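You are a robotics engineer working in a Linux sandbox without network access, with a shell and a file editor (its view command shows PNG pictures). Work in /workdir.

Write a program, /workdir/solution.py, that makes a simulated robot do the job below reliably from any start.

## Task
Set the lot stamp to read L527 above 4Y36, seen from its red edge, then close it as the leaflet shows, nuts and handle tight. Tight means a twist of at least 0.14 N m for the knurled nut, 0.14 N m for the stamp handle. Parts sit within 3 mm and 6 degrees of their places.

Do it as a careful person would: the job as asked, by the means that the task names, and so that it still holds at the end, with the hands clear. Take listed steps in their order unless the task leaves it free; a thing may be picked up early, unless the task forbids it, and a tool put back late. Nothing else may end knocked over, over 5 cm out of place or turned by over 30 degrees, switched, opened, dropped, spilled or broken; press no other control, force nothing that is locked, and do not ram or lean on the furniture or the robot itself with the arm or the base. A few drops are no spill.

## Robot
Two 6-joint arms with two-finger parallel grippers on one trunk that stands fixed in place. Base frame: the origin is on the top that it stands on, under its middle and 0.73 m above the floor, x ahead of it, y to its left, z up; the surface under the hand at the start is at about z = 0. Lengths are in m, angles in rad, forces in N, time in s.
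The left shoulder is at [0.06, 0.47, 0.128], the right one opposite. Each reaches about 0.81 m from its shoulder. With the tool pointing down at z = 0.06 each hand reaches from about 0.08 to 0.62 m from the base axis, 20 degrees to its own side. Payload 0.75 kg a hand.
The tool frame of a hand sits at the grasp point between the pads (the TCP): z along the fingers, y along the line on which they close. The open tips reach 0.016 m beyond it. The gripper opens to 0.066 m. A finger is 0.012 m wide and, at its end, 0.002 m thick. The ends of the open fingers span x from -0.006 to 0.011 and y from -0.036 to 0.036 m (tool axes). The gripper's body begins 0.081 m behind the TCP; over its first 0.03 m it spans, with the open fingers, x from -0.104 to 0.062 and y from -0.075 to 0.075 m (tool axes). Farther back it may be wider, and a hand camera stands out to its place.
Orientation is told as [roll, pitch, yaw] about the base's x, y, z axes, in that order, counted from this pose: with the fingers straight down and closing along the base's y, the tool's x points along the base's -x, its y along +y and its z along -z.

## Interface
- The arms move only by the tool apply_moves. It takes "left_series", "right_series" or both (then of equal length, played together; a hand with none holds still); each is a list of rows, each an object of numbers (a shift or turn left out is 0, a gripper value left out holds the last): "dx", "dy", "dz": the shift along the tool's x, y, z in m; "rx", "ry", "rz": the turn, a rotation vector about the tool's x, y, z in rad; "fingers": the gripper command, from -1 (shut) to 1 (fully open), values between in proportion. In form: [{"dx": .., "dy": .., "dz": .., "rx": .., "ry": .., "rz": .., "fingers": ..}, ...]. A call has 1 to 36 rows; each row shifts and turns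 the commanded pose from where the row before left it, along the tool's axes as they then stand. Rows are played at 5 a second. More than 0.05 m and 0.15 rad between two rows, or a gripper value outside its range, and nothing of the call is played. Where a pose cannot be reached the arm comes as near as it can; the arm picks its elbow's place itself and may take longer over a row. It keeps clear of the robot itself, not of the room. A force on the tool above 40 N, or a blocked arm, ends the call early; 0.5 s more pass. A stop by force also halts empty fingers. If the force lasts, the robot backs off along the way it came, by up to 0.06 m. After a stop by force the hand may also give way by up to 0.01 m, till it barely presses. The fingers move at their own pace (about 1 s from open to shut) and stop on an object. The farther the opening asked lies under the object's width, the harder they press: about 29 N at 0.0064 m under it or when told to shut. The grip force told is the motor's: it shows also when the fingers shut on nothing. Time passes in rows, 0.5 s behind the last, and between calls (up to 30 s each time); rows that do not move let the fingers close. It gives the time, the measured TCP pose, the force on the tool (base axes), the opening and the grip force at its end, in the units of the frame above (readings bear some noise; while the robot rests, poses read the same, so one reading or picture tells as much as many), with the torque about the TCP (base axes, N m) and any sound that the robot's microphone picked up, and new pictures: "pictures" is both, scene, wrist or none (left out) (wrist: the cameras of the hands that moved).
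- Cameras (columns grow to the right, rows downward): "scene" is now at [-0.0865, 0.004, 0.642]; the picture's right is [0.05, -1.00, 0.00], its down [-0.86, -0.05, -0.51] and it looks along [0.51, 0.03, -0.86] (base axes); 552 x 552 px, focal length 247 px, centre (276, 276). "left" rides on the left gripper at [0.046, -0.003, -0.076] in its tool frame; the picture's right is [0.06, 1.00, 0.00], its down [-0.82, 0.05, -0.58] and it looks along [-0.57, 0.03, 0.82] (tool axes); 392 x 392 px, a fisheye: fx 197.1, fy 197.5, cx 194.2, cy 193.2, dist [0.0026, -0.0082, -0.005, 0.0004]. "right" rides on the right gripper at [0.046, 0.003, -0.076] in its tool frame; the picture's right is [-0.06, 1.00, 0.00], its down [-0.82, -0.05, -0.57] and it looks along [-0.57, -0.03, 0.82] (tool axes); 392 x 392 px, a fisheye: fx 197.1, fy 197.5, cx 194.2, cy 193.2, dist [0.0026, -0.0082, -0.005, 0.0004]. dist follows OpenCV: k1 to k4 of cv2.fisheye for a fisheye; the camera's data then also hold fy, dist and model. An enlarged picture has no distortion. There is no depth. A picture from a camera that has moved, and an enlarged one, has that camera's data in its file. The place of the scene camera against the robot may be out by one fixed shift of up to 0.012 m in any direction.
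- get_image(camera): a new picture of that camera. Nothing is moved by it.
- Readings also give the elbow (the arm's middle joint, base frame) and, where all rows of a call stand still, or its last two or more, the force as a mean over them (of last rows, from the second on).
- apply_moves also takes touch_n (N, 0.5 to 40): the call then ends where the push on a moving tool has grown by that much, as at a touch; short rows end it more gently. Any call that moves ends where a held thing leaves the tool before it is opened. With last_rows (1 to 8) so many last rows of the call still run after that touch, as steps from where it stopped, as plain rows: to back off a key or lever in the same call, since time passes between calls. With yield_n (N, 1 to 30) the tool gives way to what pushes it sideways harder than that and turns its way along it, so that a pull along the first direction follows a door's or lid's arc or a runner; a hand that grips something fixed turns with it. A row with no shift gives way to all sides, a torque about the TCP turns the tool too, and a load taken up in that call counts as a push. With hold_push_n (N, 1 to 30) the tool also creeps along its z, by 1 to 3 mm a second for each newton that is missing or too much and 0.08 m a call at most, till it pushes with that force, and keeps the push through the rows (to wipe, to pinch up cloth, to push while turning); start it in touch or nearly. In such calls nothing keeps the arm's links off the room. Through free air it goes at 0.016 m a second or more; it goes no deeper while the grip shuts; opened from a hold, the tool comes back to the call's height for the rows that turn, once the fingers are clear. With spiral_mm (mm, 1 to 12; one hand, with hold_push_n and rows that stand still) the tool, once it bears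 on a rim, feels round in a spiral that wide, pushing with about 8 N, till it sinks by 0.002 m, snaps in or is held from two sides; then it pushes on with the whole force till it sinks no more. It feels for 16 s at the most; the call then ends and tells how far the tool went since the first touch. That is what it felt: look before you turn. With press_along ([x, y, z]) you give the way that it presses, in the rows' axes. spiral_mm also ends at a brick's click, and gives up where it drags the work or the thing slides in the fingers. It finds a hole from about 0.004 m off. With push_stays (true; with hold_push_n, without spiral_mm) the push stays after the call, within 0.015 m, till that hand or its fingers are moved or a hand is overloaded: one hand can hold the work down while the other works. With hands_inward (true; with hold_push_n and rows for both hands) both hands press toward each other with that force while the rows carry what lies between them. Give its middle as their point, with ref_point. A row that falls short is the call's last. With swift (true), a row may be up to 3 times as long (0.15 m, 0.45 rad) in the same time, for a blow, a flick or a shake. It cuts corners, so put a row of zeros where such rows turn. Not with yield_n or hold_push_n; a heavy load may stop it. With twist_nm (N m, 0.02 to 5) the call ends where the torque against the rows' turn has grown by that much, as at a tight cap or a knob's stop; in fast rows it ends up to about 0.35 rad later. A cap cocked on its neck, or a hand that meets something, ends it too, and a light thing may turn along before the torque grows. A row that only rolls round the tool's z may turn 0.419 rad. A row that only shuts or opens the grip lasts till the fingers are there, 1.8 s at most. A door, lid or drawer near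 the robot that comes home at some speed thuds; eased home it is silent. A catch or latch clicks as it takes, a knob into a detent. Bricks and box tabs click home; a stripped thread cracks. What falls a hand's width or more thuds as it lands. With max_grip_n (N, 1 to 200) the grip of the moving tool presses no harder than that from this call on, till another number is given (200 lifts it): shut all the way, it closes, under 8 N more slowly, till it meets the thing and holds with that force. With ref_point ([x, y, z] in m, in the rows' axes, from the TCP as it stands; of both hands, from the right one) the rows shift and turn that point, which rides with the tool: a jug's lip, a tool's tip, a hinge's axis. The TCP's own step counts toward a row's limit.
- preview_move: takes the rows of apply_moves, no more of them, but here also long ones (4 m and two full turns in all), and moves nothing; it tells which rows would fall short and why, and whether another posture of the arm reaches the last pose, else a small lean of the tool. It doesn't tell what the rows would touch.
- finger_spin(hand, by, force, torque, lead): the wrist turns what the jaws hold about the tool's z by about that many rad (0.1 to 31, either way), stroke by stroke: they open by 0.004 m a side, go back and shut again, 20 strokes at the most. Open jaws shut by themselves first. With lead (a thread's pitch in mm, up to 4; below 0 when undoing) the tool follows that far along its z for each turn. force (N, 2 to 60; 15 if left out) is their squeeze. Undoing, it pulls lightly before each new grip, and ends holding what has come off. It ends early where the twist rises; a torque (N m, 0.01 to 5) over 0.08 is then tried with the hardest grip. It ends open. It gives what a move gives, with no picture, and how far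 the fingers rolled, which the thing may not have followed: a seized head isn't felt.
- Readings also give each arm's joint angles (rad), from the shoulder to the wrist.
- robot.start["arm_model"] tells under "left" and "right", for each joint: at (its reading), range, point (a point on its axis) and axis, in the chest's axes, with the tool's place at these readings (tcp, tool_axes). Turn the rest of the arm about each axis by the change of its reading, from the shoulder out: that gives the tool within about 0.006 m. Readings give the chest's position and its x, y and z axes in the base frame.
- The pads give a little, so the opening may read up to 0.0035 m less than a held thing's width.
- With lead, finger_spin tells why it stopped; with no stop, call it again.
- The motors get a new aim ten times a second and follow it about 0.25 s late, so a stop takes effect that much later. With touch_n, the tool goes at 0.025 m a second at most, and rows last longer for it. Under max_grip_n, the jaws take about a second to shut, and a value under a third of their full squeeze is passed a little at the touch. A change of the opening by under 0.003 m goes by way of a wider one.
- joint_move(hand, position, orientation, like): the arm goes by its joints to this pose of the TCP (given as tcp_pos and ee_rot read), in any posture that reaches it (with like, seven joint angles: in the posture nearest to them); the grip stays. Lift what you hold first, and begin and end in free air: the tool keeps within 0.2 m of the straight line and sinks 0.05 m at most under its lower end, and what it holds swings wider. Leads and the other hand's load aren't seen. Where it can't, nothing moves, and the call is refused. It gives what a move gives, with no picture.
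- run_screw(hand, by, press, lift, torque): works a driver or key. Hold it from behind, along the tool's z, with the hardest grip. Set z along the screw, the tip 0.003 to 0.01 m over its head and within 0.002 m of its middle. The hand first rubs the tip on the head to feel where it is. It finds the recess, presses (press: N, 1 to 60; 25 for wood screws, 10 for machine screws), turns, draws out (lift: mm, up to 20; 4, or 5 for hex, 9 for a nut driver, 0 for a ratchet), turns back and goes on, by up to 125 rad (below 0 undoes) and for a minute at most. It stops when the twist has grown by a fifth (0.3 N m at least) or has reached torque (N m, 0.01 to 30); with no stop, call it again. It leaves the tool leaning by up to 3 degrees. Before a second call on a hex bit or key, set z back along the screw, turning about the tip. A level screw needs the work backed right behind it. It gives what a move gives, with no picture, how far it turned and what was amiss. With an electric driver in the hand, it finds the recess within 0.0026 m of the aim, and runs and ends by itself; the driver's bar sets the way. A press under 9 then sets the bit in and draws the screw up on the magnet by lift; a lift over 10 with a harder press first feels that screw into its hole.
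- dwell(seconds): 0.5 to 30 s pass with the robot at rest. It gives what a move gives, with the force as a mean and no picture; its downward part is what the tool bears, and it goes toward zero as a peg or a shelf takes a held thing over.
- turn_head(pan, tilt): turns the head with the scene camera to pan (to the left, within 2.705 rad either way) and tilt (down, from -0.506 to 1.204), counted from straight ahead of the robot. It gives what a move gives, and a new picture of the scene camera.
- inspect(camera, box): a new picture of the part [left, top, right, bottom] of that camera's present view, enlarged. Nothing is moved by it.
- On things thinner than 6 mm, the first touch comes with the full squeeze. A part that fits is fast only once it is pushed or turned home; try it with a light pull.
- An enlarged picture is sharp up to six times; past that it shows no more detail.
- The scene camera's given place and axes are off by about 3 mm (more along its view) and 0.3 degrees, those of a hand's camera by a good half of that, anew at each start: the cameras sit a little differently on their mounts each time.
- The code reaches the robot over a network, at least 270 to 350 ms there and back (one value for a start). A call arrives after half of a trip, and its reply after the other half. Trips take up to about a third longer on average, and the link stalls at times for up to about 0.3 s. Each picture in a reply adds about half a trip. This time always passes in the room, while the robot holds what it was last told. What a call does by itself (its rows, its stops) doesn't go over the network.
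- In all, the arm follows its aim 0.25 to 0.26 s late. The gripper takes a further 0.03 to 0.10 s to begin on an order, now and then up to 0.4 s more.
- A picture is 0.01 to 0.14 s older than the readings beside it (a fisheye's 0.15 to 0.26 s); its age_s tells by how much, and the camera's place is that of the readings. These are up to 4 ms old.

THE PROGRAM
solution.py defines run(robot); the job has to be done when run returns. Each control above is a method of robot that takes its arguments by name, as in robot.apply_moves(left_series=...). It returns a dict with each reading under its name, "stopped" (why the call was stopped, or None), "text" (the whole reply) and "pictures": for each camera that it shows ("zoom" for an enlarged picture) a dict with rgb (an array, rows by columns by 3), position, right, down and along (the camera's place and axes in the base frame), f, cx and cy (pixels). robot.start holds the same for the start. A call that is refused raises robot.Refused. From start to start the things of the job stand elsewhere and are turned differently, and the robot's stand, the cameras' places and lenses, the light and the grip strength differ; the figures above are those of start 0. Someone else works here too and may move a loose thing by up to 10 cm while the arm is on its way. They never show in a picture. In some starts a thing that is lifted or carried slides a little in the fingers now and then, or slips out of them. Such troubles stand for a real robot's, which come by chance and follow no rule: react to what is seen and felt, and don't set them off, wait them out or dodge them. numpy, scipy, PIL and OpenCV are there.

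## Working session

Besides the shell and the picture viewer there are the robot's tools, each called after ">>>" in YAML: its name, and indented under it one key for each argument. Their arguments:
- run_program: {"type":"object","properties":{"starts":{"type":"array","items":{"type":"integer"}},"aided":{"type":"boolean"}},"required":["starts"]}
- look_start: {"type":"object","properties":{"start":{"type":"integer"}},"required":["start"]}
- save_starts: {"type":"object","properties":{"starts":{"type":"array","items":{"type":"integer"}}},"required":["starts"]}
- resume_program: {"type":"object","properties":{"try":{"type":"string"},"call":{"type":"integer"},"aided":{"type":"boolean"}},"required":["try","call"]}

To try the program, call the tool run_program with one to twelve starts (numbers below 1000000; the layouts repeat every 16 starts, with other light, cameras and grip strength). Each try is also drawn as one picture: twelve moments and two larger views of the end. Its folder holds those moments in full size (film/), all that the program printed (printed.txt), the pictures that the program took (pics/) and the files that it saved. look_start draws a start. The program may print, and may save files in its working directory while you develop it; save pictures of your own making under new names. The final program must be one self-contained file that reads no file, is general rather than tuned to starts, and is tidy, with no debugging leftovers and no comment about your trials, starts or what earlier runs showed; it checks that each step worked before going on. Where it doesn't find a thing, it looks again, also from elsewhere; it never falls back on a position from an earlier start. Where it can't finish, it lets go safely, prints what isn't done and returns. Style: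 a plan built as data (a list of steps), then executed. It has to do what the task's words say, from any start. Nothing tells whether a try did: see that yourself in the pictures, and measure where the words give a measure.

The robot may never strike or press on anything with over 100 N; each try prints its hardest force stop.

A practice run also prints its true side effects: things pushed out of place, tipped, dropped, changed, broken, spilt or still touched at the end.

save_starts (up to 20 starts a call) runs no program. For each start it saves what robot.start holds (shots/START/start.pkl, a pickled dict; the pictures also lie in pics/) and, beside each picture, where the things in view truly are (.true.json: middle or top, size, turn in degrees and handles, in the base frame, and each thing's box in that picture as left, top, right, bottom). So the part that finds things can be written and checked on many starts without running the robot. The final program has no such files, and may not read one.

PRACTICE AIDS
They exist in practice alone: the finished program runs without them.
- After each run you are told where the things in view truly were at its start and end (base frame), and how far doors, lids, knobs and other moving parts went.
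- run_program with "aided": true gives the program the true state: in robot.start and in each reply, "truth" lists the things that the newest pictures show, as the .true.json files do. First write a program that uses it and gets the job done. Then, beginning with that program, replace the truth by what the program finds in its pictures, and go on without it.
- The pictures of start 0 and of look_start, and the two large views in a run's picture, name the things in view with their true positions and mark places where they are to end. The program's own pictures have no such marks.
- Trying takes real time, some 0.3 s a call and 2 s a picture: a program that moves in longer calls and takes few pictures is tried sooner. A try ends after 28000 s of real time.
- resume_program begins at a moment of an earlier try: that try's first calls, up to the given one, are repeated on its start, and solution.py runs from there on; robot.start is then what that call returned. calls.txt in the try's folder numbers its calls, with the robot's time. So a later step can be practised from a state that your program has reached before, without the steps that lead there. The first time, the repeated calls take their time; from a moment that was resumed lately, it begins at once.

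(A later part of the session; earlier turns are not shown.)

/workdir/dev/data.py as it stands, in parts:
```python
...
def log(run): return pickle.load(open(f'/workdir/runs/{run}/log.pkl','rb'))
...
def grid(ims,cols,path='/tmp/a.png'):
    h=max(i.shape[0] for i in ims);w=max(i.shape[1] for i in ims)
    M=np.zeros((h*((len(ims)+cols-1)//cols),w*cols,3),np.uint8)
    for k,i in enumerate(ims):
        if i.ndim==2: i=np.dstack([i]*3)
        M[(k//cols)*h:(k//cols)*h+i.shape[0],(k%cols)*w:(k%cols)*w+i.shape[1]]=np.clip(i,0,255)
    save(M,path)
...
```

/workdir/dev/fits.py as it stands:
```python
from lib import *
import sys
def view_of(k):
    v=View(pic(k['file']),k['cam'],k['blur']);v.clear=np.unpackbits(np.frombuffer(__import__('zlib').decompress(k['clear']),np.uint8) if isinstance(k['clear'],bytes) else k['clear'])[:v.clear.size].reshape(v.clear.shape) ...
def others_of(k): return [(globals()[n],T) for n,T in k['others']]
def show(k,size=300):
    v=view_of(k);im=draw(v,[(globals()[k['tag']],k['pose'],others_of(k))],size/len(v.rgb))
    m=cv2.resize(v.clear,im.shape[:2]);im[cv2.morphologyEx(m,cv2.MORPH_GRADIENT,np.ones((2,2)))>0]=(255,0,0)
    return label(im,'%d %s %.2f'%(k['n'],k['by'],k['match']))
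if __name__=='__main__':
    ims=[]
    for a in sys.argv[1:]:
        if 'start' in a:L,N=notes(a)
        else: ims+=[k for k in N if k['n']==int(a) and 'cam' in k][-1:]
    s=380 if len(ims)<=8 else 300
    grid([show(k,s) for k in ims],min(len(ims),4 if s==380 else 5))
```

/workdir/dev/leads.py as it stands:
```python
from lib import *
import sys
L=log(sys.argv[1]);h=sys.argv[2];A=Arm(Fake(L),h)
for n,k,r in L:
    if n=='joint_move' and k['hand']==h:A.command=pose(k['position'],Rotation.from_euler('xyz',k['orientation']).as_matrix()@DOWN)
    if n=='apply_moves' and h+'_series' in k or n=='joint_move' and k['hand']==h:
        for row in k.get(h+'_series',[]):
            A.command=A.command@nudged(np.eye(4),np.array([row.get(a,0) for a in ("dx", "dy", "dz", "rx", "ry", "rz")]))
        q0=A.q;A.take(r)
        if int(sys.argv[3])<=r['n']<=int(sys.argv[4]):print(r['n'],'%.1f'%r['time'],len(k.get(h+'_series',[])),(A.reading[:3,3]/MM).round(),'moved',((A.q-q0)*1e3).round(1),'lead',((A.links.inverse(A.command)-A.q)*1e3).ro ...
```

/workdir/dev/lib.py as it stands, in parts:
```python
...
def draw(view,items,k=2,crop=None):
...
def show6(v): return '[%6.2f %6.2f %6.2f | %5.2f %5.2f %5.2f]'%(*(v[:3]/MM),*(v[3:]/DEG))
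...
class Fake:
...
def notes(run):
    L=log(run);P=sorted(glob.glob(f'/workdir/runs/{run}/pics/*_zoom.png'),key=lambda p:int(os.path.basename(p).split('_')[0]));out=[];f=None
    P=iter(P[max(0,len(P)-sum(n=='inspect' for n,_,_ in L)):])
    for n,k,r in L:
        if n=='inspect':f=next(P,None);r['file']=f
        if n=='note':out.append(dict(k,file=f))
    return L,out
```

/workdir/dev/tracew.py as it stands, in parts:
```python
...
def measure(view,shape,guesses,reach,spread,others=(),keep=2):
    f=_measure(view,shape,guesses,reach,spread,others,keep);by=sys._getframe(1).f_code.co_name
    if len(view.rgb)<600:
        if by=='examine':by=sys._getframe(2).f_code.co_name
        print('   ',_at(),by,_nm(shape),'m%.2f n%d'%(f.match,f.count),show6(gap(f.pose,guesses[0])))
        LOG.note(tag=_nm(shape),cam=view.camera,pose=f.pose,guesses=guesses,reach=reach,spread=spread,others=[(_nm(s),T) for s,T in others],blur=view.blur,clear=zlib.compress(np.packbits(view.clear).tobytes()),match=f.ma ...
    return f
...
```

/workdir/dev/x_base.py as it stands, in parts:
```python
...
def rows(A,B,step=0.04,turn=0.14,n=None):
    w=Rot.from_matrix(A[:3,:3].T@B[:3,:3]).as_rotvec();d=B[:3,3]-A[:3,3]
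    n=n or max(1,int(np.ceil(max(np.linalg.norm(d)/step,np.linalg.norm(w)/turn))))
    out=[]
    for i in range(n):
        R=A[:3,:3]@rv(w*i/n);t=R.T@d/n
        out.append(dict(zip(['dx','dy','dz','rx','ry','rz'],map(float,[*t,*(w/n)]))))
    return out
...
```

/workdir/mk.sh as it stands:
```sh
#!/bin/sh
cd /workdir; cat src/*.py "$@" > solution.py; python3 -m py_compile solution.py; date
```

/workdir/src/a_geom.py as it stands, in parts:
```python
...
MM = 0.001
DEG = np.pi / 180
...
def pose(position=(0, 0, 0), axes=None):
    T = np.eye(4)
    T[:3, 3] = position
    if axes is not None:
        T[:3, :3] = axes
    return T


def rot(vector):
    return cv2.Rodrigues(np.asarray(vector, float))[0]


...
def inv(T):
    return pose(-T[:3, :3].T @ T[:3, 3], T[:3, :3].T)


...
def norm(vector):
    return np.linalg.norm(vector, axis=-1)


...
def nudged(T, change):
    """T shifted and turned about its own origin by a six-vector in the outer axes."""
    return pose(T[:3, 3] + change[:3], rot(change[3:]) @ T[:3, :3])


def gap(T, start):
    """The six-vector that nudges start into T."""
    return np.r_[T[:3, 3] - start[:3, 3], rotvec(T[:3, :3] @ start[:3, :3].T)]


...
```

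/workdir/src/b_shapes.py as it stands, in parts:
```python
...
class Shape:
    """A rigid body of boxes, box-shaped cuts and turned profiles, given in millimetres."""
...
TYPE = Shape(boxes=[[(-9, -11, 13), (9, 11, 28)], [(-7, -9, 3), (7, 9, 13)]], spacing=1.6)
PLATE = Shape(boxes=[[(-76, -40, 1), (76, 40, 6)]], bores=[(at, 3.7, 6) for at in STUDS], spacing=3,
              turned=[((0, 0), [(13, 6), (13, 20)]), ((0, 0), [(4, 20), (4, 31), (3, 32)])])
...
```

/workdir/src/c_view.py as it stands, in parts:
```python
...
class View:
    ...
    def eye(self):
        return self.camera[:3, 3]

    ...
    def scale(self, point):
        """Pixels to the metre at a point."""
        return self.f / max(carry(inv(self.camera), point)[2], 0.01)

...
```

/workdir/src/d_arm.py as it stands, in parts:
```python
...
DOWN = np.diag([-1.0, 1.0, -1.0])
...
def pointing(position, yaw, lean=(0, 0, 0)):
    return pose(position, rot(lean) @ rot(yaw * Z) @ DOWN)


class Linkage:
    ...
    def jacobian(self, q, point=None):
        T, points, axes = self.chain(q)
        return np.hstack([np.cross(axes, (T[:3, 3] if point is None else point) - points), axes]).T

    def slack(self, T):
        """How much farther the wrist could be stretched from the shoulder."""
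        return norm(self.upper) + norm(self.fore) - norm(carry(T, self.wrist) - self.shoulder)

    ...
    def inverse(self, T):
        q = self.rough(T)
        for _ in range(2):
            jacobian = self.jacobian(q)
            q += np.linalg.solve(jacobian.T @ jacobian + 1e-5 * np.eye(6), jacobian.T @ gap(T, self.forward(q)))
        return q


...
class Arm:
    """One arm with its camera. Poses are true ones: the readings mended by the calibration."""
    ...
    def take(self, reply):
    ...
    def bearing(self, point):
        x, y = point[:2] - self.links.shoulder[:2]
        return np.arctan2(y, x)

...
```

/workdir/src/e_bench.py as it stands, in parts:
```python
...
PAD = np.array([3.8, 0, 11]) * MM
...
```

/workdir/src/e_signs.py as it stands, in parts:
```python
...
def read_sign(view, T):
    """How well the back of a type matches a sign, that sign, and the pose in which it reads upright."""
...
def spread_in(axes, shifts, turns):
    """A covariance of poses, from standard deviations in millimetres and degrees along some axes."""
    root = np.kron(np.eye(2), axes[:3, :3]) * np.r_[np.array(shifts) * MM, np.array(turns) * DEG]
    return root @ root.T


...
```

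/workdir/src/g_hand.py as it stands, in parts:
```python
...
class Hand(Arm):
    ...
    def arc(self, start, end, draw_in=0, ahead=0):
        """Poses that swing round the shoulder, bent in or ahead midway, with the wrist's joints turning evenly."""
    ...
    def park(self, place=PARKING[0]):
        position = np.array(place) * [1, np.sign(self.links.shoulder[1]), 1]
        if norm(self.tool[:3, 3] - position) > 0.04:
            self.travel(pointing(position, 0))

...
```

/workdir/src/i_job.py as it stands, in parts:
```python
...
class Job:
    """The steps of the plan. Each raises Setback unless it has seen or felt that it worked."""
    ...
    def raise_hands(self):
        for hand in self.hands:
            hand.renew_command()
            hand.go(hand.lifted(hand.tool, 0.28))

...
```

```bash
cd /workdir/dev; cat > t33.py <<'E'
from fits import *
import sys,time
ims=[]
LEANS=(0,-4,4,-9,9,-15,15)
def held(view,shape,tool,grip,others=()):
    spread=spread_in(tool,(2,0.7,2),(0.7,0.5,2))
    fits=[]
    for lean in LEANS:
        guesses=[tool@pose(PAD+d*MM*Z,rot(lean*DEG*Y))@pose(-PAD)@grip for d in(0,3,6,-3)]
        fits.append(measure(view,shape,guesses,4*MM,spread,others))
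    return fits
blur=float(sys.argv[1])
for run in sys.argv[2:]:
    L,N=notes(run);A=Arm(Fake(L),'left');mounts=[Arm(Fake(L),h).read_mount for h in('left','right')]
    local=None
    for i,k in enumerate(N):
        if k.get('by')=='pick':local=None
        if k.get('by')!='examine_held' or k['tag']!='TYPE':continue
        k['blur']=blur;v=view_of(k);sh=globals()[k['tag']]
        if sh is not PLATE:v.clear[3:-3,3:-3]=1
        cam=[kw['camera'] for n,kw,r in L if r.get('n')==k['n']][0]
        first=local is None
        G=k['guesses'][0] if local is None else v.camera@local
        tool=v.camera@inv(mounts[cam=='right'])
        low=G[2,3]<.008
        t=time.time();fits=held(v,sh,tool,inv(tool)@G,[(Shape(boxes=[[(-30,-30,0),(30,30,11)]],spacing=20),G)]*int(low));t=time.time()-t
        f=max(fits,key=lambda f:(f.match-.3+.08*(f is fits[0]))*f.count);local=inv(v.camera)@f.pose
        sc,sg,T=read_sign(v,f.pose);s='%.2f %s %s'%(sc,sg,(inv(f.pose)@T)[:2,3]/MM)
        P=pose([0,0,21.5*MM])
        print(run[-2:],k['n'],'*' if first else '_' if low else ' ',' '.join('%2.0f'%(g.match*100) for g in fits),show6(gap(inv(tool)@f.pose@P,inv(tool)@G@P)),s)
E
python3 t33.py 2.6 016_start48 016_start50 016_start51 016_start53 | cut -c1-150
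```

```text
48 73 * 83 74 70 42 48 38 50 [ -2.04   0.32   0.33 |  0.26 -0.79  0.29] 0.95 L [0.5 0. ]
48 81 _ 77 66 81 56 67 61 71 [  0.16  -0.02  -0.71 |  0.13 -0.28  0.24] 0.95 L [0.5 0. ]
48 100 * 82 77 77 43 54 47 39 [ -2.24   0.36   0.79 | -0.27  0.10  0.08] 0.95 5 [0.5 0. ]
48 119 _ 83 76 67 67 61 50 60 [ -1.11   0.27   0.90 | -0.25  0.65 -0.17] 0.91 5 [-0.  -0.5]
48 138 * 64 51 64 43 48 32 45 [ -1.12   0.11  -0.13 | -0.54 -0.13  0.40] 0.93 2 [ 0.5 -0. ]
48 153 _ 78 76 60 56 49 52 42 [ -2.10   0.46   2.97 |  0.22 -0.07 -0.34] 0.89 2 [-0.5 -0.5]
48 174 * 70 50 60 37 57 41 51 [  1.24  -0.18  -1.71 |  0.16  0.84 -0.60] 0.79 7 [0. 0.]
48 196 _ 74 60 63 62 64 67 58 [ -0.04  -0.10   0.05 |  0.03  0.92  0.35] 0.83 7 [0. 0.]
48 214 * 77 72 63 35 50 43 46 [ -0.05   0.35   0.64 |  0.18 -0.35 -0.22] 0.95 4 [ 0.5 -0. ]
48 223 _ 79 64 78 54 65 69 61 [  0.06  -0.05  -0.34 |  0.05 -0.26  0.14] 0.95 4 [0.5 0. ]
48 240 * 72 52 55 45 49 34 38 [ -1.76   0.10   0.14 | -0.45  1.09  0.67] 0.93 Y [0. 0.]
48 304 * 63 55 64 45 54 41 49 [ -0.03  -0.18   0.29 |  0.02  0.47 -0.55] 0.85 3 [0. 0.]
48 316 _ 72 66 74 56 62 70 60 [  0.06  -0.04   0.03 |  0.07 -0.21  0.21] 0.85 3 [0. 0.]
48 336 * 73 49 74 69 47 58 42 [ -3.53   0.41   1.17 | -0.04  0.16 -0.25] 0.92 6 [0. 0.]
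48 361   76 61 57 77 46 73 44 [  0.08  -0.01  -0.02 | -0.05 -0.32  0.12] 0.92 6 [-0.5  0. ]
48 389   76 61 61 77 47 72 46 [  0.01   0.02  -0.05 | -0.06 -0.14  0.03] 0.91 6 [-0.5 -0. ]
48 416   76 70 63 85 51 80 46 [  0.10  -0.03  -0.41 |  0.02  0.02 -0.01] 0.91 6 [0. 0.]
48 450   76 58 59 75 45 70 45 [ -0.14   0.01   0.53 | -0.06 -0.23 -0.00] 0.90 6 [-0.5 -0. ]
48 469 _ 82 65 74 72 54 72 45 [ -0.45   0.03   1.19 |  0.07 -0.05 -0.27] 0.92 6 [-0.5 -0.5]
50 73 * 59 49 52 41 49 35 42 [ -0.15  -0.85   0.00 | -0.27  0.24  1.94] 0.89 L [0. 0.]
50 115 * 69 56 58 48 48 42 52 [  0.28  -0.77  -0.04 | -0.32  0.08  1.01] 0.89 L [0. 0.]
50 134 _ 77 72 65 59 64 69 74 [ -0.10   0.01   0.00 |  0.08 -0.16 -0.31] 0.91 L [0. 0.]
50 156 * 67 48 52 42 41 32 48 [ -0.49  -0.80  -0.52 | -0.10  0.11  0.79] 0.89 5 [ 0.5 -0. ]
50 185   68 52 54 42 39 30 38 [  0.01   0.01  -0.04 | -0.08 -0.10  0.14] 0.91 5 [0.5 0. ]
50 207 _ 62 71 65 67 50 65 43 [ -2.01   0.30   3.24 |  0.08 -3.61 -0.57] 0.89 5 [ 0.5 -0. ]
50 265 * 79 78 67 78 48 73 48 [  0.69  -0.47   0.20 |  0.12  0.25  0.01] 0.96 2 [-0.5  0. ]
50 292   72 67 58 69 44 65 51 [ -0.07  -0.02   0.21 | -0.09  0.02  0.07] 0.96 2 [-0.5  0. ]
50 329 _ 73 75 59 75 56 77 49 [  0.15   0.12  -0.52 | -0.12 -0.28 -0.36] 0.96 2 [-0.5  0. ]
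50 347 * 66 49 53 39 50 28 41 [  1.24  -0.81  -0.12 | -0.14  0.05  0.60] 0.92 7 [ 0.5 -0. ]
50 363   65 49 54 44 50 26 38 [  0.08  -0.00  -0.16 | -0.02 -0.07  0.03] 0.93 7 [0.5 0. ]
50 398   68 51 54 47 51 29 37 [ -0.02  -0.01   0.05 |  0.03  0.02  0.11] 0.92 7 [0.5 0.5]
50 440   68 50 57 44 47 41 36 [ -0.03   0.00  -0.12 |  0.06  0.27 -0.01] 0.92 7 [0.5 0.5]
50 465 _ 55 65 60 66 58 49 46 [ -2.22   0.38   3.46 | -0.01 -3.64 -0.37] 0.91 7 [ 0.5 -0. ]
50 487 * 67 61 51 45 46 45 45 [  1.17  -0.78  -0.59 | -0.17 -0.18  0.92] 0.89 4 [0. 0.]
50 495 _ 77 75 65 61 65 71 64 [ -0.05   0.01  -0.06 |  0.04 -0.28 -0.32] 0.91 4 [0. 0.]
50 514 * 65 62 56 56 53 43 44 [  1.03  -0.71   1.46 |  0.21 -0.36  0.18] 0.92 Y [0.  0.5]
50 532 * 68 55 65 44 59 38 43 [ -0.13   0.30   0.61 | -0.15  1.01 -0.48] 0.95 Y [0. 0.]
50 545 _ 75 74 69 66 64 61 63 [ -1.15  -0.34   1.77 |  0.38 -0.01  0.39] 0.94 Y [ 0.5 -0.5]
50 564 * 63 56 55 43 53 44 44 [ -0.22  -0.79   0.45 | -0.12  0.49  1.70] 0.85 3 [0. 0.]
50 609 * 63 56 56 41 56 40 47 [ -0.37   0.10   0.99 |  0.28 -0.26  0.03] 0.93 3 [-0.5 -0. ]
50 656 * 77 60 62 55 54 50 49 [ -0.14   0.15  -0.01 | -0.04 -0.37 -0.02] 0.87 3 [0.5 0. ]
50 667 _ 63 78 55 59 56 68 48 [ -1.40   0.15   1.68 |  0.04 -3.86  0.13] 0.81 3 [ 0.5 -0.5]
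50 690 * 67 47 49 46 49 41 42 [  1.39  -0.87  -0.33 | -0.53 -0.07 -0.02] 0.91 6 [0.5 0. ]
50 718   69 47 50 39 50 32 43 [  0.03   0.00  -0.07 | -0.22 -0.07 -0.10] 0.91 6 [0.5 0. ]
50 746 _ 64 73 64 64 59 54 55 [ -2.06   0.48   3.28 |  0.17 -3.55  0.28] 0.90 6 [0.5 0. ]
51 76 * 76 69 58 38 53 37 52 [ -0.27   0.55   1.46 | -0.28 -0.03 -0.45] 0.95 L [ 0.5 -0.5]
51 101 _ 81 62 78 68 62 68 69 [  0.80  -0.37  -2.25 | -0.28 -0.41  0.19] 0.96 L [0.5 0. ]
51 121 * 82 69 64 43 54 40 48 [ -0.86   0.56   1.25 |  0.11 -0.05 -0.11] 0.95 5 [0.5 0. ]
51 129 _ 78 66 68 63 67 70 64 [  0.19  -0.19  -1.16 | -0.18 -0.89  0.65] 0.96 5 [0. 0.]
51 146 * 65 47 63 44 54 41 46 [  0.03   0.82   2.50 |  0.72  0.90 -0.17] 0.96 2 [-0.5  0. ]
51 162 _ 81 59 78 67 65 62 62 [ -0.10  -0.05   0.07 |  0.19  0.08  0.45] 0.96 2 [-0.5  0. ]
51 184 * 66 49 59 47 49 42 36 [ -0.39   0.59   1.29 |  0.09  0.36 -0.09] 0.93 7 [-0.5  0. ]
51 200 _ 78 65 71 71 61 69 59 [  1.08   0.30  -2.69 |  0.35 -0.75  0.20] 0.94 7 [0.  0.5]
51 218 * 49 50 46 58 42 74 42 [ -1.39   0.52   1.29 |  0.13 -14.94 -0.17] 0.93 7 [0. 0.]
51 234 _ 71 75 65 76 65 65 60 [  0.13  -0.06  -0.46 | -0.07  0.35 -0.01] 0.96 7 [0. 0.]
51 256 * 75 62 68 42 49 41 36 [  0.37   0.53   0.06 |  0.11 -0.43  0.61] 0.96 4 [0.5 0. ]
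51 279 _ 77 62 80 70 63 54 60 [  0.02  -0.05  -0.19 |  0.02 -0.11  0.22] 0.96 4 [0.5 0. ]
51 298 * 79 69 67 35 58 42 54 [  1.73   0.31  -0.81 | -0.31 -0.52  0.01] 0.96 Y [ 0.5 -0. ]
51 307 _ 74 80 66 69 60 75 57 [  0.00  -0.06  -0.16 | -0.06 -0.36  0.00] 0.95 Y [-0.   0.5]
51 327 * 81 61 61 35 52 43 42 [  1.20   0.51   0.71 | -0.04 -0.17  0.37] 0.96 3 [0.5 0. ]
51 337 _ 69 67 61 62 60 55 59 [ -0.08  -0.07  -0.68 |  0.01 -0.87  0.23] 0.97 3 [0.5 0. ]
51 357 * 68 57 70 53 50 47 59 [  1.58   0.58  -0.36 | -0.09 -0.01 -0.82] 0.81 9 [-0.5  1. ]
51 374 * 80 69 70 45 50 43 45 [ -0.77   0.51   0.76 |  0.06 -0.10 -0.26] 0.96 6 [ 0.5 -0. ]
51 397 _ 77 81 69 65 68 61 63 [ -0.06  -0.11  -0.23 | -0.06 -0.58  0.51] 0.96 6 [ 0.5 -0. ]
53 72 * 72 60 70 39 49 38 51 [  0.32   0.38  -0.02 | -0.15  0.05  0.30] 0.95 L [ 0.5 -0. ]
53 85 _ 75 62 81 67 65 65 70 [ -0.25   0.12   0.56 |  0.02  0.05 -0.46] 0.95 L [ 0.5 -0.5]
53 102 * 70 42 57 51 57 43 46 [ -2.35   0.34   0.51 |  0.02  0.85  0.40] 0.91 5 [0. 0.]
53 109 _ 70 66 65 63 65 65 62 [ -0.02   0.09   0.24 |  0.13 -0.03 -0.71] 0.92 5 [0. 0.]
53 127 * 78 66 74 43 53 44 48 [ -1.84   0.45   1.47 |  0.07  0.29 -0.19] 0.95 2 [0.5 0. ]
53 143 _ 73 79 62 64 46 49 51 [ -1.58   0.19   1.38 |  0.05 -0.21  0.38] 0.93 2 [-0.5 -0.5]
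53 153   68 62 67 43 50 41 45 [  1.65  -0.24  -2.00 |  0.05  0.64 -0.27] 0.97 2 [0. 0.]
```

```bash
cd /workdir/dev; cat > t34.py <<'E'
from fits import *
ims=[]
for run,n in [('016_start50',73),('016_start51',76)]:
    L,N=notes(run);k=[k for k in N if k['n']==n and 'cam' in k][-1];k['blur']=2.6
    v=view_of(k);v.clear[3:-3,3:-3]=1;G=k['guesses'][0];tool=v.camera@inv(Arm(Fake(L),'left').read_mount)
    f=measure(v,TYPE,[G],4*MM,spread_in(tool,(2,0.7,2),(0.7,0.5,2)));print(v.f,v.rgb.shape,v.scale(G[:3,3])*MM,f.match)
    ims.append(draw(v,[(TYPE,f.pose)],2))
grid(ims,2)
E
python3 t34.py
```

```text
820.4 (392, 392, 3) 7.308703708341518 0.5935778016449983
861.5 (392, 392, 3) 7.658554878236165 0.764662857067733
```

View /tmp/a.png

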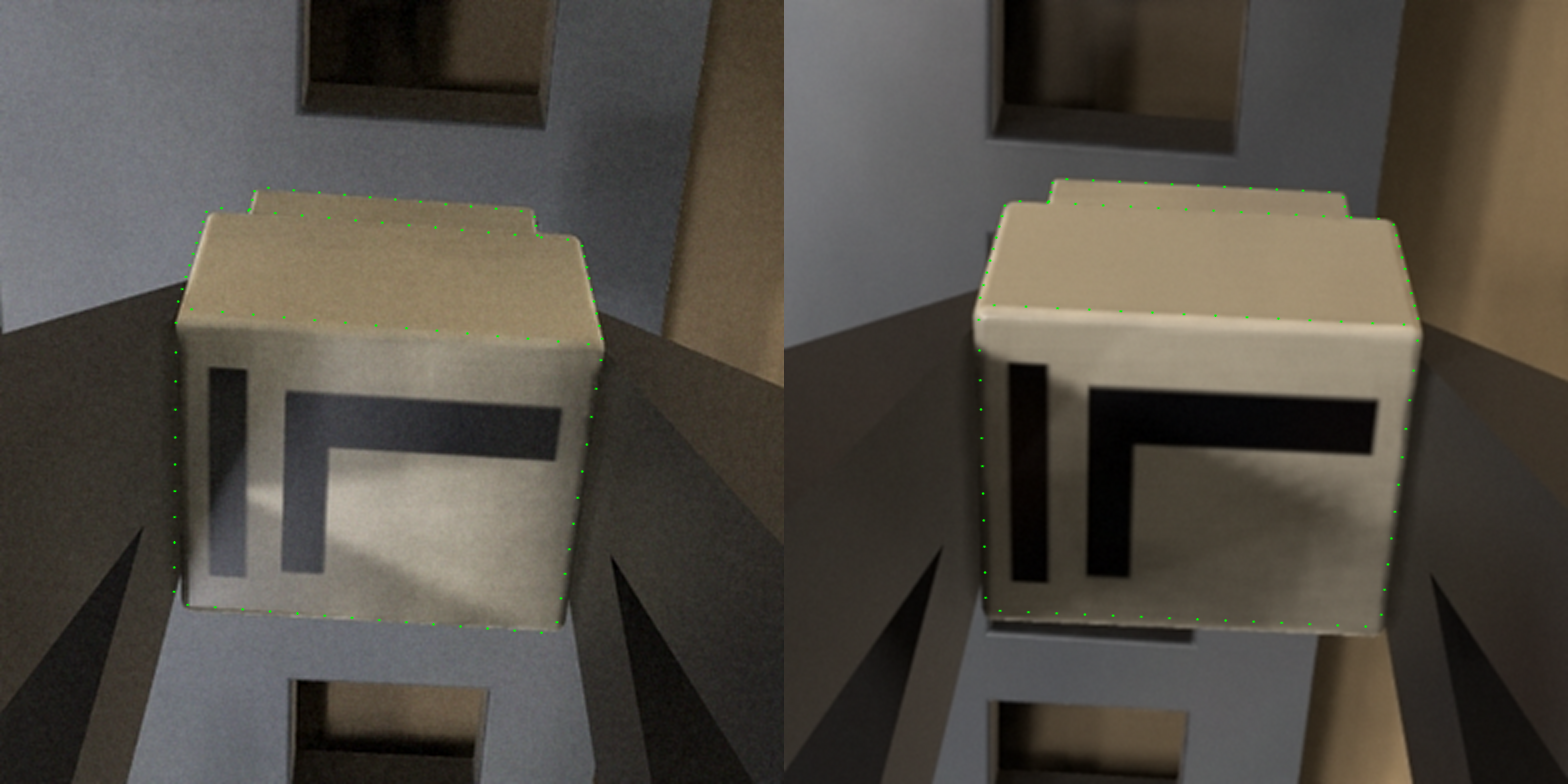

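```bash
cd /workdir/dev; python3 leads.py 016_start51 left 74 101 | cut -c1-130; echo; python3 leads.py 016_start51 left 255 279 | cut -c1-130; echo;  python3 leads.py 016_start48 right 239 260 | cut -c1-130
```

```text
74 183.6 5 [441. 375.  57.] moved [ -6.1 -28.5 -26.1   3.1  61.  -15.5] lead [  2.9 -38.3 -12.5  -2.5   3.6   6.6] 
75 188.7 21 [442. 133.  71.] moved [ 472.9  348.3 -621.2   10.7  265.2  941.3] lead [-1.6 -2.  -3.9 -0.4 -2.5 -3.4] 
78 191.6 4 [432. 137.  52.] moved [ 11.7 -13.3  88.3 -11.  -68.9  -7.6] lead [ -2.5 -44.1  -8.3   2.5   1.8  -7.9] 
79 193.0 3 [432. 136.  46.] moved [ -1.   10.4   3.4   6.6 -13.8  -2.8] lead [-6.3 -9.5 -5.8  4.3  1.9 -7.9] 
80 194.3 2 [432. 136.  49.] moved [-0.3 -6.5  2.7  3.   1.6  0.7] lead [ -3.9 -44.1  -7.7   2.1   7.1  -6.3] 
81 195.3 1 [433. 134.  49.] moved [  0.5  -1.6   2.5  -0.5 -12.6   0.7] lead [ -4.7 -24.4 -15.2   0.9   9.5  -9.9] 
82 196.3 1 [433. 135.  49.] moved [-1.   0.7 -0.8 -2.7  1.4 -5.2] lead [ -3.3 -26.6 -11.9   2.4  10.3  -5.1] 
83 197.3 1 [432. 136.  49.] moved [ 0.7 -0.5  0.6 -1.6  7.8  1.2] lead [ -5.  -25.5 -13.3   7.5   4.6  -3.2] 
84 198.4 1 [432. 136.  49.] moved [ 0.3 -0.4 -0.4  0.   0.8  0.3] lead [ -4.5 -25.6 -12.3   8.3   0.4  -2. ] 
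85 199.4 1 [432. 134.  49.] moved [ 0.2 -0.8  0.6  6.3 -5.2  1.3] lead [ -4.5 -25.2 -13.3   4.2   1.7  -0.7] 
86 200.5 1 [432. 135.  50.] moved [-0.7  0.2 -3.6 -1.3  7.1 -0.3] lead [ -3.6 -26.2  -9.1   0.1  -3.2   0.1] 
87 201.5 1 [432. 135.  51.] moved [ 0.1 -0.1 -1.2 -2.   0.7  0.7] lead [ -4.3 -25.9 -11.5   1.8  -2.5  -4.1] 
88 202.5 1 [433. 135.  51.] moved [-0.7  0.2 -1.7  1.6 -0.1 -1.2] lead [ -3.5 -26.2 -11.    2.2  -4.1  -2.2] 
89 204.4 5 [433. 135.  42.] moved [-0.5 22.5 -9.2  1.8  4.  -1. ] lead [-3.7 -8.7 -3.5  2.1 -3.5 -2.5] 
90 206.2 5 [434. 135.  42.] moved [ -0.9 -11.8  21.5  -3.5 -28.7  -0.7] lead [ -0.3 -34.4   2.8   1.2 -17.1   2.5] 
91 207.7 3 [436. 133.  54.] moved [ -1.   -9.7 -23.7   2.4  23.5  -0.9] lead [ -3.3 -43.3  -4.6   1.5   0.3  -2.6] 
92 209.2 3 [433. 135.  50.] moved [ 1.2 -0.3 14.5  0.4 -2.5  2.1] lead [ 0.  -4.9 -3.2 -1.5  4.7  1.4] 
93 210.3 1 [433. 134.  50.] moved [ 0.8  0.7 -3.7  3.   0.8  0.9] lead [ -3.8 -23.6  -1.8   2.9  -6.3  -8.2] 
94 211.4 1 [432. 135.  51.] moved [-0.3  0.1 -1.2 -1.7  5.8 -6.8] lead [ -2.7 -23.   -4.3  -3.   -0.8  -2. ] 
95 212.5 1 [434. 135.  51.] moved [-0.8 -0.1 -0.2 -1.7 -4.4  1.7] lead [ -2.2 -22.8  -5.2   1.8  -3.3   3.2] 
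96 213.6 1 [434. 135.  51.] moved [ 0.1  0.5 -1.2 -0.6  2.6  3.3] lead [ -3.1 -23.4  -4.2   6.4   0.9   0.4] 
97 214.6 1 [433. 135.  51.] moved [-0.9  0.2 -0.7  5.3  1.1 -2.5] lead [ -2.1 -23.1  -4.7   4.3   1.1  -3.3] 
98 215.6 1 [433. 135.  51.] moved [ 0.2 -0.7  0.9 -0.3  0.8  0.3] lead [ -3.3 -22.2  -6.3   1.9   1.3  -1.5] 
99 217.5 5 [432. 136.  43.] moved [-0.3 12.3  7.1  0.4 -7.8 -0.4] lead [ -2.7   6.1 -12.6   1.2   6.1  -0.8] 
100 219.3 5 [433. 136.  33.] moved [  0.8  11.5  14.9  -7.5 -34.    2.4] lead [ 2.  -8.5 -0.6 -2.2 -2.   4.5] 

255 478.1 27 [402. 104.  71.] moved [ 627.4  625.1 -978.3   15.5  360.  1493.4] lead [  0.2 -11.7   9.1  -1.1  -6.2   2. ] 
258 481.1 4 [395. 114.  55.] moved [ -0.9 -19.9  92.9  -5.2 -64.6  11.5] lead [ -1.7 -57.1  17.7  -2.7 -12.6   0.5] 
259 482.5 3 [393. 114.  47.] moved [  3.5  -1.6  29.   -0.9 -33.6   2.3] lead [ -1.7 -10.1   4.9  -0.9  -1.4  -5.6] 
260 483.7 2 [393. 114.  48.] moved [-0.6  3.3 -6.5  1.2  7.5 -1.1] lead [ -4.5 -10.7 -10.4  -0.7   5.4  -8.2] 
261 484.8 1 [394. 113.  48.] moved [-0.2  0.8 -4.3 -0.3 -4.7 -0. ] lead [ -3.5 -33.7   3.9  -5.3  -5.3  -4.8] 
262 485.9 1 [394. 115.  49.] moved [-0.2 -0.5 -0.  -4.6 10.8 -5.9] lead [ -3.5 -32.5  -0.3  -3.7  -3.2  -3. ] 
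263 487.0 1 [395. 114.  49.] moved [-0.   0.1 -2.4 -1.3 -1.   5.4] lead [ -3.7 -33.1   2.    1.7 -10.7  -2. ] 
264 488.0 1 [396. 114.  49.] moved [-3.5  0.3 -0.6  3.5 -6.2 -4.6] lead [ -0.2 -33.2   0.2  -0.3  -6.8   0.8] 
265 489.1 1 [396. 114.  50.] moved [ 0.2 -0.7  0.5  2.5 -1.3 -0.6] lead [ -3.9 -32.2  -0.9   3.7   3.6  -7.2] 
266 490.1 1 [396. 114.  50.] moved [-0.1  0.8 -1.7 -0.2  1.9  2. ] lead [ -3.6 -33.7   1.3   5.8   3.4  -9.7] 
267 491.1 1 [395. 113.  50.] moved [-1.6 -0.3 -0.3 11.1  3.8 -5.3] lead [ -2.1 -32.7  -0.1  -2.2   2.1  -5.6] 
268 492.2 1 [396. 114.  50.] moved [ -4.   -1.   -0.5   0.8  -2.5 -11.2] lead [  0.3 -32.    0.1  -6.6  -0.3   3.2] 
269 494.0 5 [398. 116.  43.] moved [-3.9 17.8 -3.3 -2.1 -1.6 -1.2] lead [ 0.3 -7.6  2.9 -0.  -1.2 -0.2] 
270 496.0 6 [398. 115.  42.] moved [  5.7  -9.7  17.6 -12.7 -22.8  15.2] lead [  4.3  -0.5  17.6  -2.6 -18.4   2.7] 
271 497.5 3 [402. 116.  53.] moved [ -6.6  -8.2 -24.5   0.5  26.4  -5.3] lead [  2.9 -55.2   6.   -2.7  -6.5   3.9] 
272 499.1 4 [396. 116.  45.] moved [ 6.5  7.1 18.3  5.2 -5.7  5. ] lead [  4.4 -17.1  11.   -0.7  -1.8   2.8] 
273 500.3 2 [396. 115.  48.] moved [ 3.9 -2.  -6.4 -6.3  3.1  3.9] lead [  4.8 -60.2   3.6  -2.7  -1.1   1.2] 
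274 501.6 2 [394. 114.  48.] moved [ 3.4 -5.   6.1  2.5 -2.7 -0.3] lead [  2.5 -57.7   9.5   2.1   2.7  -2.5] 
275 502.6 1 [394. 114.  48.] moved [-0.3 -0.8  2.1  0.6 -4.2 -2.4] lead [  0.1 -36.1   4.2  -5.5  -7.3   5.4] 
276 504.5 5 [394. 114.  42.] moved [-0.3 10.3  2.4  0.4 -5.4 -1.3] lead [ 0.2 -9.7  3.9 -2.1  1.6  2.1] 
277 506.4 5 [395. 114.  34.] moved [ -3.   10.3  10.4   2.9 -24.2   2.4] lead [ -1.2 -16.2  11.6  -4.6  -6.3   4.6] 
278 508.0 4 [394. 114.  31.] moved [  2.5   1.9   9.6  -3.8 -14.2   4.1] lead [  3.  -11.6   7.7  -3.6  -4.1   0.7] 
```

```bash
cd /workdir/dev; cat > ik1.py <<'E'
from lib import *
import sys
def segments(runs):
    out=[]
    for run in runs:
        L=log(run)
        for h in('left','right'):
            A=Arm(Fake(L),h);seq=[]
            for n,k,r in L:
                if n=='joint_move' and k['hand']==h:A.command=pose(k['position'],Rotation.from_euler('xyz',k['orientation']).as_matrix()@DOWN);A.take(r)
                if n=='apply_moves' and h+'_series' in k:
                    cmds=[A.command]
                    for row in k[h+'_series']:
                        A.command=A.command@nudged(np.eye(4),np.array([row.get(a,0) for a in ("dx", "dy", "dz", "rx", "ry", "rz")]));cmds.append(A.command)
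                    q0=A.q;A.take(r)
                    w=np.r_[r[h+'_force'],r[h+'_wrist_torque']]
                    seq.append(dict(cmds=cmds,q0=q0,q=A.q,n=r['n'],rows=len(cmds)-1,slack=A.links.slack(A.reading),tau=A.links.jacobian(A.q).T@w,links=A.links,run=run,h=h,j=np.array(r[h+'_joint angles'])[A.links.JOINTS]))
            i=0
            while i<len(seq):
                j=i
                while j<len(seq) and seq[j]['rows']==1:j+=1
                if j-i>=4 and i>3:out.append(seq[i-2:j])
                i=j+1
    return out
S=segments(['016_start%d'%s for s in(48,50,51,53,56)])
if __name__=='__main__':
    print(len(S),sum(len(s) for s in S))
    for lo,hi in((0,.015),(.015,.05),(.05,.1),(.1,1)):
        G=[s for s in S if lo<s[0]['slack']<hi]
        lead=np.concatenate([(lambda a:a-a.mean(0))(np.array([c['links'].inverse(c['cmds'][-1])-c['q'] for c in s[2:]])) for s in G])*1e3
        tau=np.concatenate([(lambda a:a-a.mean(0))(np.array([c['tau'] for c in s[2:]])) for s in G])
        dj=np.concatenate([(lambda a:a-a.mean(0))(np.array([c['q']-c['j'] for c in s[2:]])) for s in G])*1e3
        print(lo,hi,len(lead),'lead sd',lead.std(0),'tau sd',tau.std(0),'q-j',dj.std(0))
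        print('   corr',np.array([np.corrcoef(lead[:,j],tau[:,j])[0,1] for j in range(6)]),'k',np.array([-np.polyfit(lead[:,j],tau[:,j],1)[0]*1e3 for j in range(6)]))
    s=[s for s in S if s[0]['run'][-2:]=='51'][0]
    for c in s:print(c['n'],'cmd',((c['links'].inverse(c['cmds'][-1])-s[0]['q'])*1e3).round(1),'q',((c['q']-s[0]['q'])*1e3).round(1),'j',((c['j']-s[0]['q'])*1e3).round(),c['tau'].round(2))
E
python3 ik1.py
```

```text
46 417
0 0.015 60 lead sd [ 0.52  5.33 13.96  2.28  9.1   2.67] tau sd [0.37 1.62 2.17 0.12 1.81 0.03] q-j [0.44 4.02 8.09 0.93 4.32 1.07]
   corr [ 0.17 -0.16  0.35 -0.18 -0.52 -0.24] k [-119.21   48.15  -53.78    8.88  102.8     2.36]
0.015 0.05 138 lead sd [0.49 1.   3.87 2.76 4.4  3.26] tau sd [0.3  1.1  1.85 0.09 1.29 0.03] q-j [0.44 0.86 1.44 0.82 1.3  0.76]
   corr [ 0.14  0.04  0.35 -0.26 -0.5  -0.26] k [ -84.87  -43.84 -165.49    9.07  145.84    2.09]
0.05 0.1 106 lead sd [0.47 0.97 1.98 3.53 3.87 3.83] tau sd [0.38 0.81 1.44 0.12 0.86 0.03] q-j [0.53 0.89 1.44 0.99 1.33 1.15]
   corr [-0.05  0.04  0.14 -0.53 -0.43 -0.26] k [  44.31  -34.14 -100.75   18.12   95.97    1.75]
0.1 1 21 lead sd [1.05 0.54 1.22 2.97 4.22 3.44] tau sd [0.22 0.57 1.04 0.08 0.54 0.03] q-j [0.64 0.62 0.77 0.89 0.85 0.93]
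   corr [-0.41  0.07 -0.08 -0.02 -0.48 -0.28] k [ 86.81 -72.85  68.51   0.54  60.85   2.52]
79 cmd [-6.3 -9.5 -5.8  4.3  1.9 -7.9] q [0. 0. 0. 0. 0. 0.] j [-1. -1. -1.  1.  0.  1.] [ 0.34 -0.82 -0.23  0.08  0.31 -0.  ]
80 cmd [ -4.2 -50.6  -5.1   5.1   8.7  -5.6] q [-0.3 -6.5  2.7  3.   1.6  0.7] j [-1. -8.  4.  3.  0.  1.] [ 0.24  0.27 -2.96  0.13 -2.53 -0.02]
81 cmd [ -4.6 -32.5 -10.    3.4  -1.4  -8.5] q [  0.1  -8.1   5.2   2.5 -10.9   1.4] j [ -1.  -8.   4.   3. -10.   1.] [ 0.11 -0.59 -2.5   0.03 -1.62  0.02]
82 cmd [ -4.1 -34.1  -7.5   2.3   0.7  -8.8] q [-0.8 -7.5  4.4 -0.1 -9.6 -3.7] j [ -1.  -8.   4.   1. -10.  -3.] [ 0.39 -0.09 -0.82  0.22 -0.69  0.01]
83 cmd [ -5.1 -33.5  -8.3   5.8   2.9  -5.8] q [-0.1 -8.   5.  -1.7 -1.7 -2.6] j [-1. -9.  4. -0. -1. -3.] [-0.06  1.13  0.91 -0.05  0.09 -0.05]
84 cmd [ -4.3 -34.   -7.7   6.6  -0.6  -4.3] q [ 0.2 -8.4  4.6 -1.7 -1.  -2.3] j [-1. -9.  4.  1. -1. -3.] [ 0.23  1.25  1.38  0.03  0.56 -0.05]
85 cmd [ -4.1 -34.3  -8.1   8.8  -4.5  -1.7] q [ 0.4 -9.1  5.2  4.6 -6.2 -1. ] j [ 1. -9.  4.  7. -5. -1.] [ 0.05  0.37  0.02 -0.06 -0.02 -0.02]
86 cmd [ -3.8 -35.1  -7.5   3.4  -2.2  -1.2] q [-0.2 -8.9  1.6  3.3  0.9 -1.3] j [ 1. -9.  1.  3.  0. -1.] [ 0.38  1.72  2.3   0.2   0.95 -0.03]
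87 cmd [ -4.5 -34.9 -11.1   3.   -0.8  -4.7] q [-0.2 -9.   0.4  1.3  1.7 -0.6] j [-1. -9. -1.  3.  2. -1.] [0.51 2.16 2.42 0.16 0.87 0.  ]
88 cmd [ -4.4 -35.  -12.3   5.2  -2.5  -4.1] q [-0.9 -8.8 -1.3  2.9  1.6 -1.8] j [-1. -9. -1.  3.  2. -1.] [ 0.24  1.64  2.2   0.01  0.9  -0.03]
```

```bash
cd /workdir/dev; cat > ik2.py <<'E'
from ik1 import *
H=np.array([2.5,17,6.3,2.2,3.4,2.6])*1e-3
D=[]
for s in S:
    if s[0]['slack']<.012:continue
    lk=s[0]['links'];J=lk.jacobian(s[-1]['q'])
    D.append(dict(J=J,paths=[np.array([lk.inverse(T) for T in c['cmds']]) for c in s],q0=np.array([c['q0'] for c in s]),q=np.array([c['q'] for c in s])))
def sim(d,lam,w,tp,tr,N,sub,warm):
    J=d['J']*np.r_[1,1,1,w,w,w][:,None];G=J.T@np.linalg.inv(J@J.T+lam**2*np.eye(6))@J
    t=d['paths'][0][0].copy();out=[]
    for p,q0 in zip(d['paths'],d['q0']):
        if warm=='q':t=q0.copy()
        for a,b in zip(p,p[1:]):
            for k in range(sub):
                goal=a+(b-a)*(k+1)/sub
                for it in range(N):
                    e=d['J']@(goal-t)
                    if norm(e[:3])<tp and norm(e[3:])<tr:break
                    t=t+G@(goal-t)
        out.append(t.copy())
    return np.array(out)
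OFF=np.arange(-.07,.05,.0005)[:,None,None]
def cost(*a):
    r=[]
    for d in D:
        t=sim(d,*a)[1:]
        pred=np.clip(d['q0'][1:],t-OFF-H,t-OFF+H);e=(pred-d['q'][1:])**2
        r.append(e.mean(1).min(0))
    return np.sqrt(np.mean(r,0))*1e3
if __name__=='__main__':
    print('exact',cost(1e-6,1,0,0,1,1,'t'))
    res=[]
    for lam,w,tp,tr,N,sub,warm in itertools.product((.02,.05,.1),(.1,.3,1),(1e-4,3e-4,1e-3),(1e-3,3e-3,1e-2),(2,8,30),(1,),('t','q')):
        c=cost(lam,w,tp,tr,N,sub,warm);res.append((norm(c),c,(lam,w,tp,tr,N,sub,warm)))
    for r in sorted(res,key=lambda r:r[0])[:8]:print(r)
E
time python3 ik2.py
```

```text
exact [0.6  0.99 3.16 2.4  3.44 2.61]
(np.float64(5.913242744657194), array([0.6 , 0.98, 3.12, 2.38, 3.39, 2.6 ]), (0.02, 0.3, 0.001, 0.003, 2, 1, 't'))
(np.float64(5.913242744657194), array([0.6 , 0.98, 3.12, 2.38, 3.39, 2.6 ]), (0.02, 0.3, 0.001, 0.003, 8, 1, 't'))
(np.float64(5.913242744657194), array([0.6 , 0.98, 3.12, 2.38, 3.39, 2.6 ]), (0.02, 0.3, 0.001, 0.003, 30, 1, 't'))
(np.float64(5.924336445285152), array([0.6 , 0.96, 3.09, 2.41, 3.4 , 2.61]), (0.05, 1, 0.001, 0.003, 8, 1, 't'))
(np.float64(5.924336445285152), array([0.6 , 0.96, 3.09, 2.41, 3.4 , 2.61]), (0.05, 1, 0.001, 0.003, 30, 1, 't'))
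(np.float64(5.934030037358054), array([0.6 , 0.98, 3.12, 2.4 , 3.39, 2.62]), (0.02, 1, 0.001, 0.003, 2, 1, 't'))
(np.float64(5.934030037358054), array([0.6 , 0.98, 3.12, 2.4 , 3.39, 2.62]), (0.02, 1, 0.001, 0.003, 8, 1, 't'))
(np.float64(5.934030037358054), array([0.6 , 0.98, 3.12, 2.4 , 3.39, 2.62]), (0.02, 1, 0.001, 0.003, 30, 1, 't'))
real	0m17.679s
user	0m17.768s
sys	0m0.068s
```

```bash
cd /workdir/dev; python3 - <<'E'
from lib import *
L=log('016_start59')
for n,k,r in L:
    if n in('apply_moves','joint_move') and 58<r['n']<100:
        h='left' if 'left_series' in k or k.get('hand')=='left' else 'right'
        t=' '.join(l for l in r['text'].split('\n') if not l.startswith(('time','left_','right_','chest','head','truth')))
        print(r['n'],n[:5],len(k.get(h+'_series',[])),np.array(r[h+'_tcp_pos'])/MM,r[h+'_joint angles'],r[h+'_force'],t[:260])
E
sed -n '/set the L/,$p' ../runs/016_start59/out.txt | grep -v take | head -20 | cut -c1-200
```

```text
59 apply 20 [189.6 112.  130.8] [1.377, 0.85, 0.0, 0.567, -0.075, 1.548, 1.222] [-0.4, 0.9, 1.9] right joints allow a turn about the tool's z of: [1.745, -4.189]
61 apply 36 [ 214.1 -556.9  297.1] [-0.435, -0.567, 0.0, 1.855, -0.075, 1.855, -0.447] [4.6, -1.8, 4.3] right joints allow a turn about the tool's z of: [3.491, -2.618]
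62 apply 1 [ 213.9 -556.9  297. ] [-0.435, -0.567, 0.0, 1.857, -0.075, 1.857, -0.447] [5.3, -1.2, 4.0] right joints allow a turn about the tool's z of: [3.491, -2.618]
63 apply 18 [205.  441.  104.7] [0.201, -0.667, 0.0, 2.564, -0.002, 1.232, 0.11] [-1.3, 0.4, 6.5] left joints allow a turn about the tool's z of: [3.142, -2.967]
65 apply 6 [198.3 443.3  64.8] [0.208, -0.609, 0.0, 2.679, -0.014, 1.07, 0.326] [-1.5, -0.2, 4.8] left joints allow a turn about the tool's z of: [0.524, -0.349]
67 apply 4 [197.2 441.9  53.5] [0.206, -0.581, 0.0, 2.707, -0.003, 1.016, 0.337] [-0.9, 0.2, 5.9] left joints allow a turn about the tool's z of: [0.524, 0.0]
69 apply 4 [196.1 442.4  52.5] [0.213, -0.578, 0.0, 2.71, -0.009, 1.016, 0.328] [-1.7, -0.1, 4.0] left joints allow a turn about the tool's z of: [0.349, 0.0]
70 apply 5 [196.7 442.4  48.1] [0.213, -0.565, 0.0, 2.719, -0.009, 0.991, 0.33] [-1.5, 0.2, 5.9] left hand out of reach, approached as far as the arm can: row 2 (row 2: the arm would meet the robot's body; short by 0.003 m and 0.0 rad) left joints allow a turn about the tool's z of: [0.524, 0.0]
71 apply 2 [196.5 442.5  47.8] [0.213, -0.565, 0.0, 2.721, -0.009, 0.99, 0.33] [-1.6, 0.4, 4.5] left hand out of reach, approached as far as the arm can: row 1 (row 1: the arm would meet the robot's body; short by 0.014 m and 0.0 rad) left joints allow a turn about the tool's z of: [0.524, 0.0]
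72 apply 2 [196.2 442.5  47.6] [0.213, -0.564, 0.0, 2.721, -0.009, 0.99, 0.33] [-0.4, 0.5, 5.6] left hand out of reach, approached as far as the arm can: row 1 (row 1: the arm would meet the robot's body; short by 0.013 m and 0.017 rad) left joints allow a turn about the tool's z of: [0.524, 0.0]
73 apply 2 [195.9 442.4  47.4] [0.213, -0.564, 0.0, 2.721, -0.009, 0.99, 0.33] [-2.1, 0.4, 5.3] left hand out of reach, approached as far as the arm can: row 1 (row 1: the arm would meet the robot's body; short by 0.012 m and 0.017 rad) left joints allow a turn about the tool's z of: [0.524, 0.0]
74 apply 5 [195.6 442.5  47.1] [0.213, -0.564, 0.0, 2.723, -0.009, 0.99, 0.33] [-2.7, 0.7, 4.8] left joints allow a turn about the tool's z of: [0.524, 0.0]
75 apply 2 [195.8 441.3  49.3] [0.22, -0.564, 0.0, 2.714, -0.01, 1.002, 0.332] [-1.8, 0.8, -4.3] left joints allow a turn about the tool's z of: [0.524, -0.349]
76 apply 2 [196.1 441.1  49.6] [0.225, -0.564, 0.0, 2.714, -0.012, 1.004, 0.337] [-0.3, 0.9, -2.7] left joints allow a turn about the tool's z of: [0.524, -0.175]
77 apply 8 [210.1 436.6  84.5] [0.234, -0.585, 0.0, 2.592, -0.012, 1.145, 0.333] [1.2, 0.7, -7.0] left joints allow a turn about the tool's z of: [3.316, -2.618]
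78 apply 19 [275.  565.9 284.2] [-0.412, -0.379, 0.0, 1.765, -0.009, 1.775, -0.309] [-4.9, -2.9, -7.3] left joints allow a turn about the tool's z of: [2.618, -3.316]
98 apply 17 [192.4 448.3 104.8] [0.18, -0.731, 0.0, 2.595, -0.012, 1.264, 0.093] [5.9, -0.6, 2.5] left joints allow a turn about the tool's z of: [3.142, -2.967]
== [60 t153] set the L cpu 21
    [64 t168] recognise TYPE m0.88 n80 [0.04 1.15 -2.87 | 0.49 0.53 90.28]
   [64 t168] scout left type L [192. 442.  13.] y-90 t1 true letter l  [193. 441.  14.] y-90 t0
   [64 t168] first_leg type L [192. 442.  13.] y-90 t1 left c3.4 side 8 lean 1,0 [0.27 0.  ]
    [66 t171] pick TYPE m0.86 n92 [0.10 -0.15 0.37 | 0.12 -0.09 0.00]
    [68 t173] pick TYPE m0.82 n94 [-0.26 0.05 0.41 | -0.04 0.19 -0.06]
Could not set the L: the fingers did not get round the type L.
   [97 t193] look_over frame [186. 147.  25.] y161 t0; back plate [409.  51.  13.] y130 t0; handle [ 481. -210.   37.] y-9 t0; nut [ 241. -244.   14.] y-0 t0; nut [421. -94.   6.] y0 t0; type 7 [427. 
    [99 t216] recognise TYPE m0.84 n115 [0.48 0.51 -2.84 | -0.13 0.86 90.06]
   [99 t216] scout left type L [192. 442.  13.] y-90 t1 true letter l  [193. 441.  14.] y-90 t0
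   [99 t216] first_leg type L [192. 442.  13.] y-90 t1 left c3.9 side 8 lean 1,0 [0.27 0.  ]
    [101 t218] pick TYPE m0.87 n94 [-0.17 0.35 0.41 | 0.59 0.37 0.11]
    [103 t220] pick TYPE m0.84 n94 [-0.21 -0.16 -0.01 | 0.08 -0.00 0.05]
Could not set the L: the fingers did not get round the type L.
Could not set the L: the left arm stopped in row 17 (left hand): the force on the tool passed its limit at 42 N (the readings are from after the stop); the commanded pose is now the measured one.
Could not set the L: the left arm stopped in row 3 (left hand): the force on the tool passed its limit at 47 N (the readings are from after the stop); the commanded pose is now the measured one.
Could not set the L: the left arm stopped in row 3 (left hand): the force on the tool passed its limit at 47 N (the readings are from after the stop); the commanded pose is now the measured one.
Could not set the L: the left arm stopped in row 3 (left hand): the force on the tool passed its limit at 48 N (the readings are from after the stop); the commanded pose is now the measured one.
Could not set the L: the left arm stopped in row 3 (left hand): the force on the tool passed its limit at 49 N (the readings are from after the stop); the commanded pose is now the measured one.
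Could not set the L: the left arm stopped in row 3 (left hand): the force on the tool passed its limit at 50 N (the readings are from after the stop); the commanded pose is now the measured one.
```

```bash
cd /workdir; cat > dev/e8.py <<'E'


import re
@logged
def run(robot):
    job=Job(robot);job.raise_hands()
    for h in job.hands:h.park()
    h=job.hands[0];out=[]
    def probe(A,B,tag):
        P=h.arc(h.command,A)[::3]+[A,B];rows=[];last=h.command
        for T in P:
            rows.append(dict(zip(("dx", "dy", "dz", "rx", "ry", "rz"), map(float, gap(inv(last)@T, np.eye(4))))));last=T
        try:t=robot.preview_move(left_series=rows)['text']
        except robot.Refused as e:t='REFUSED '+str(e)
        out.append((tag,A,B,len(rows),t));print(tag,len(rows),t[:300].replace('\n',' '))
    S=h.links.shoulder*[1,1,0]
    for b in (0,-80):
        for roll in (0,30,60,90,120,150,-60):
            for lean in (0,15,30):
                d=rot(b*DEG*Z)@X;f=lambda r:pointing(S+r*d+.025*Z,(b+roll)*DEG,rot(b*DEG*Z)@(lean*DEG*Y))
                probe(f(.3),f(.06),('base',b,roll,lean))
    for b in (0,-30,40):
        for roll in (0,30,60,90,120,150,-60,-90,-120):
            for z in (.05,):
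                d=rot(b*DEG*Z)@X;f=lambda r:pointing(r*d+z*Z,h.bearing(.12*d)+roll*DEG)
                probe(f(.2),f(.03),('mast',b,roll,z))
    pickle.dump(out,open('probe.pkl','wb'))
E
./mk.sh dev/logw.py dev/e8.py
```

```text
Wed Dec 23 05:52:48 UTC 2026
```

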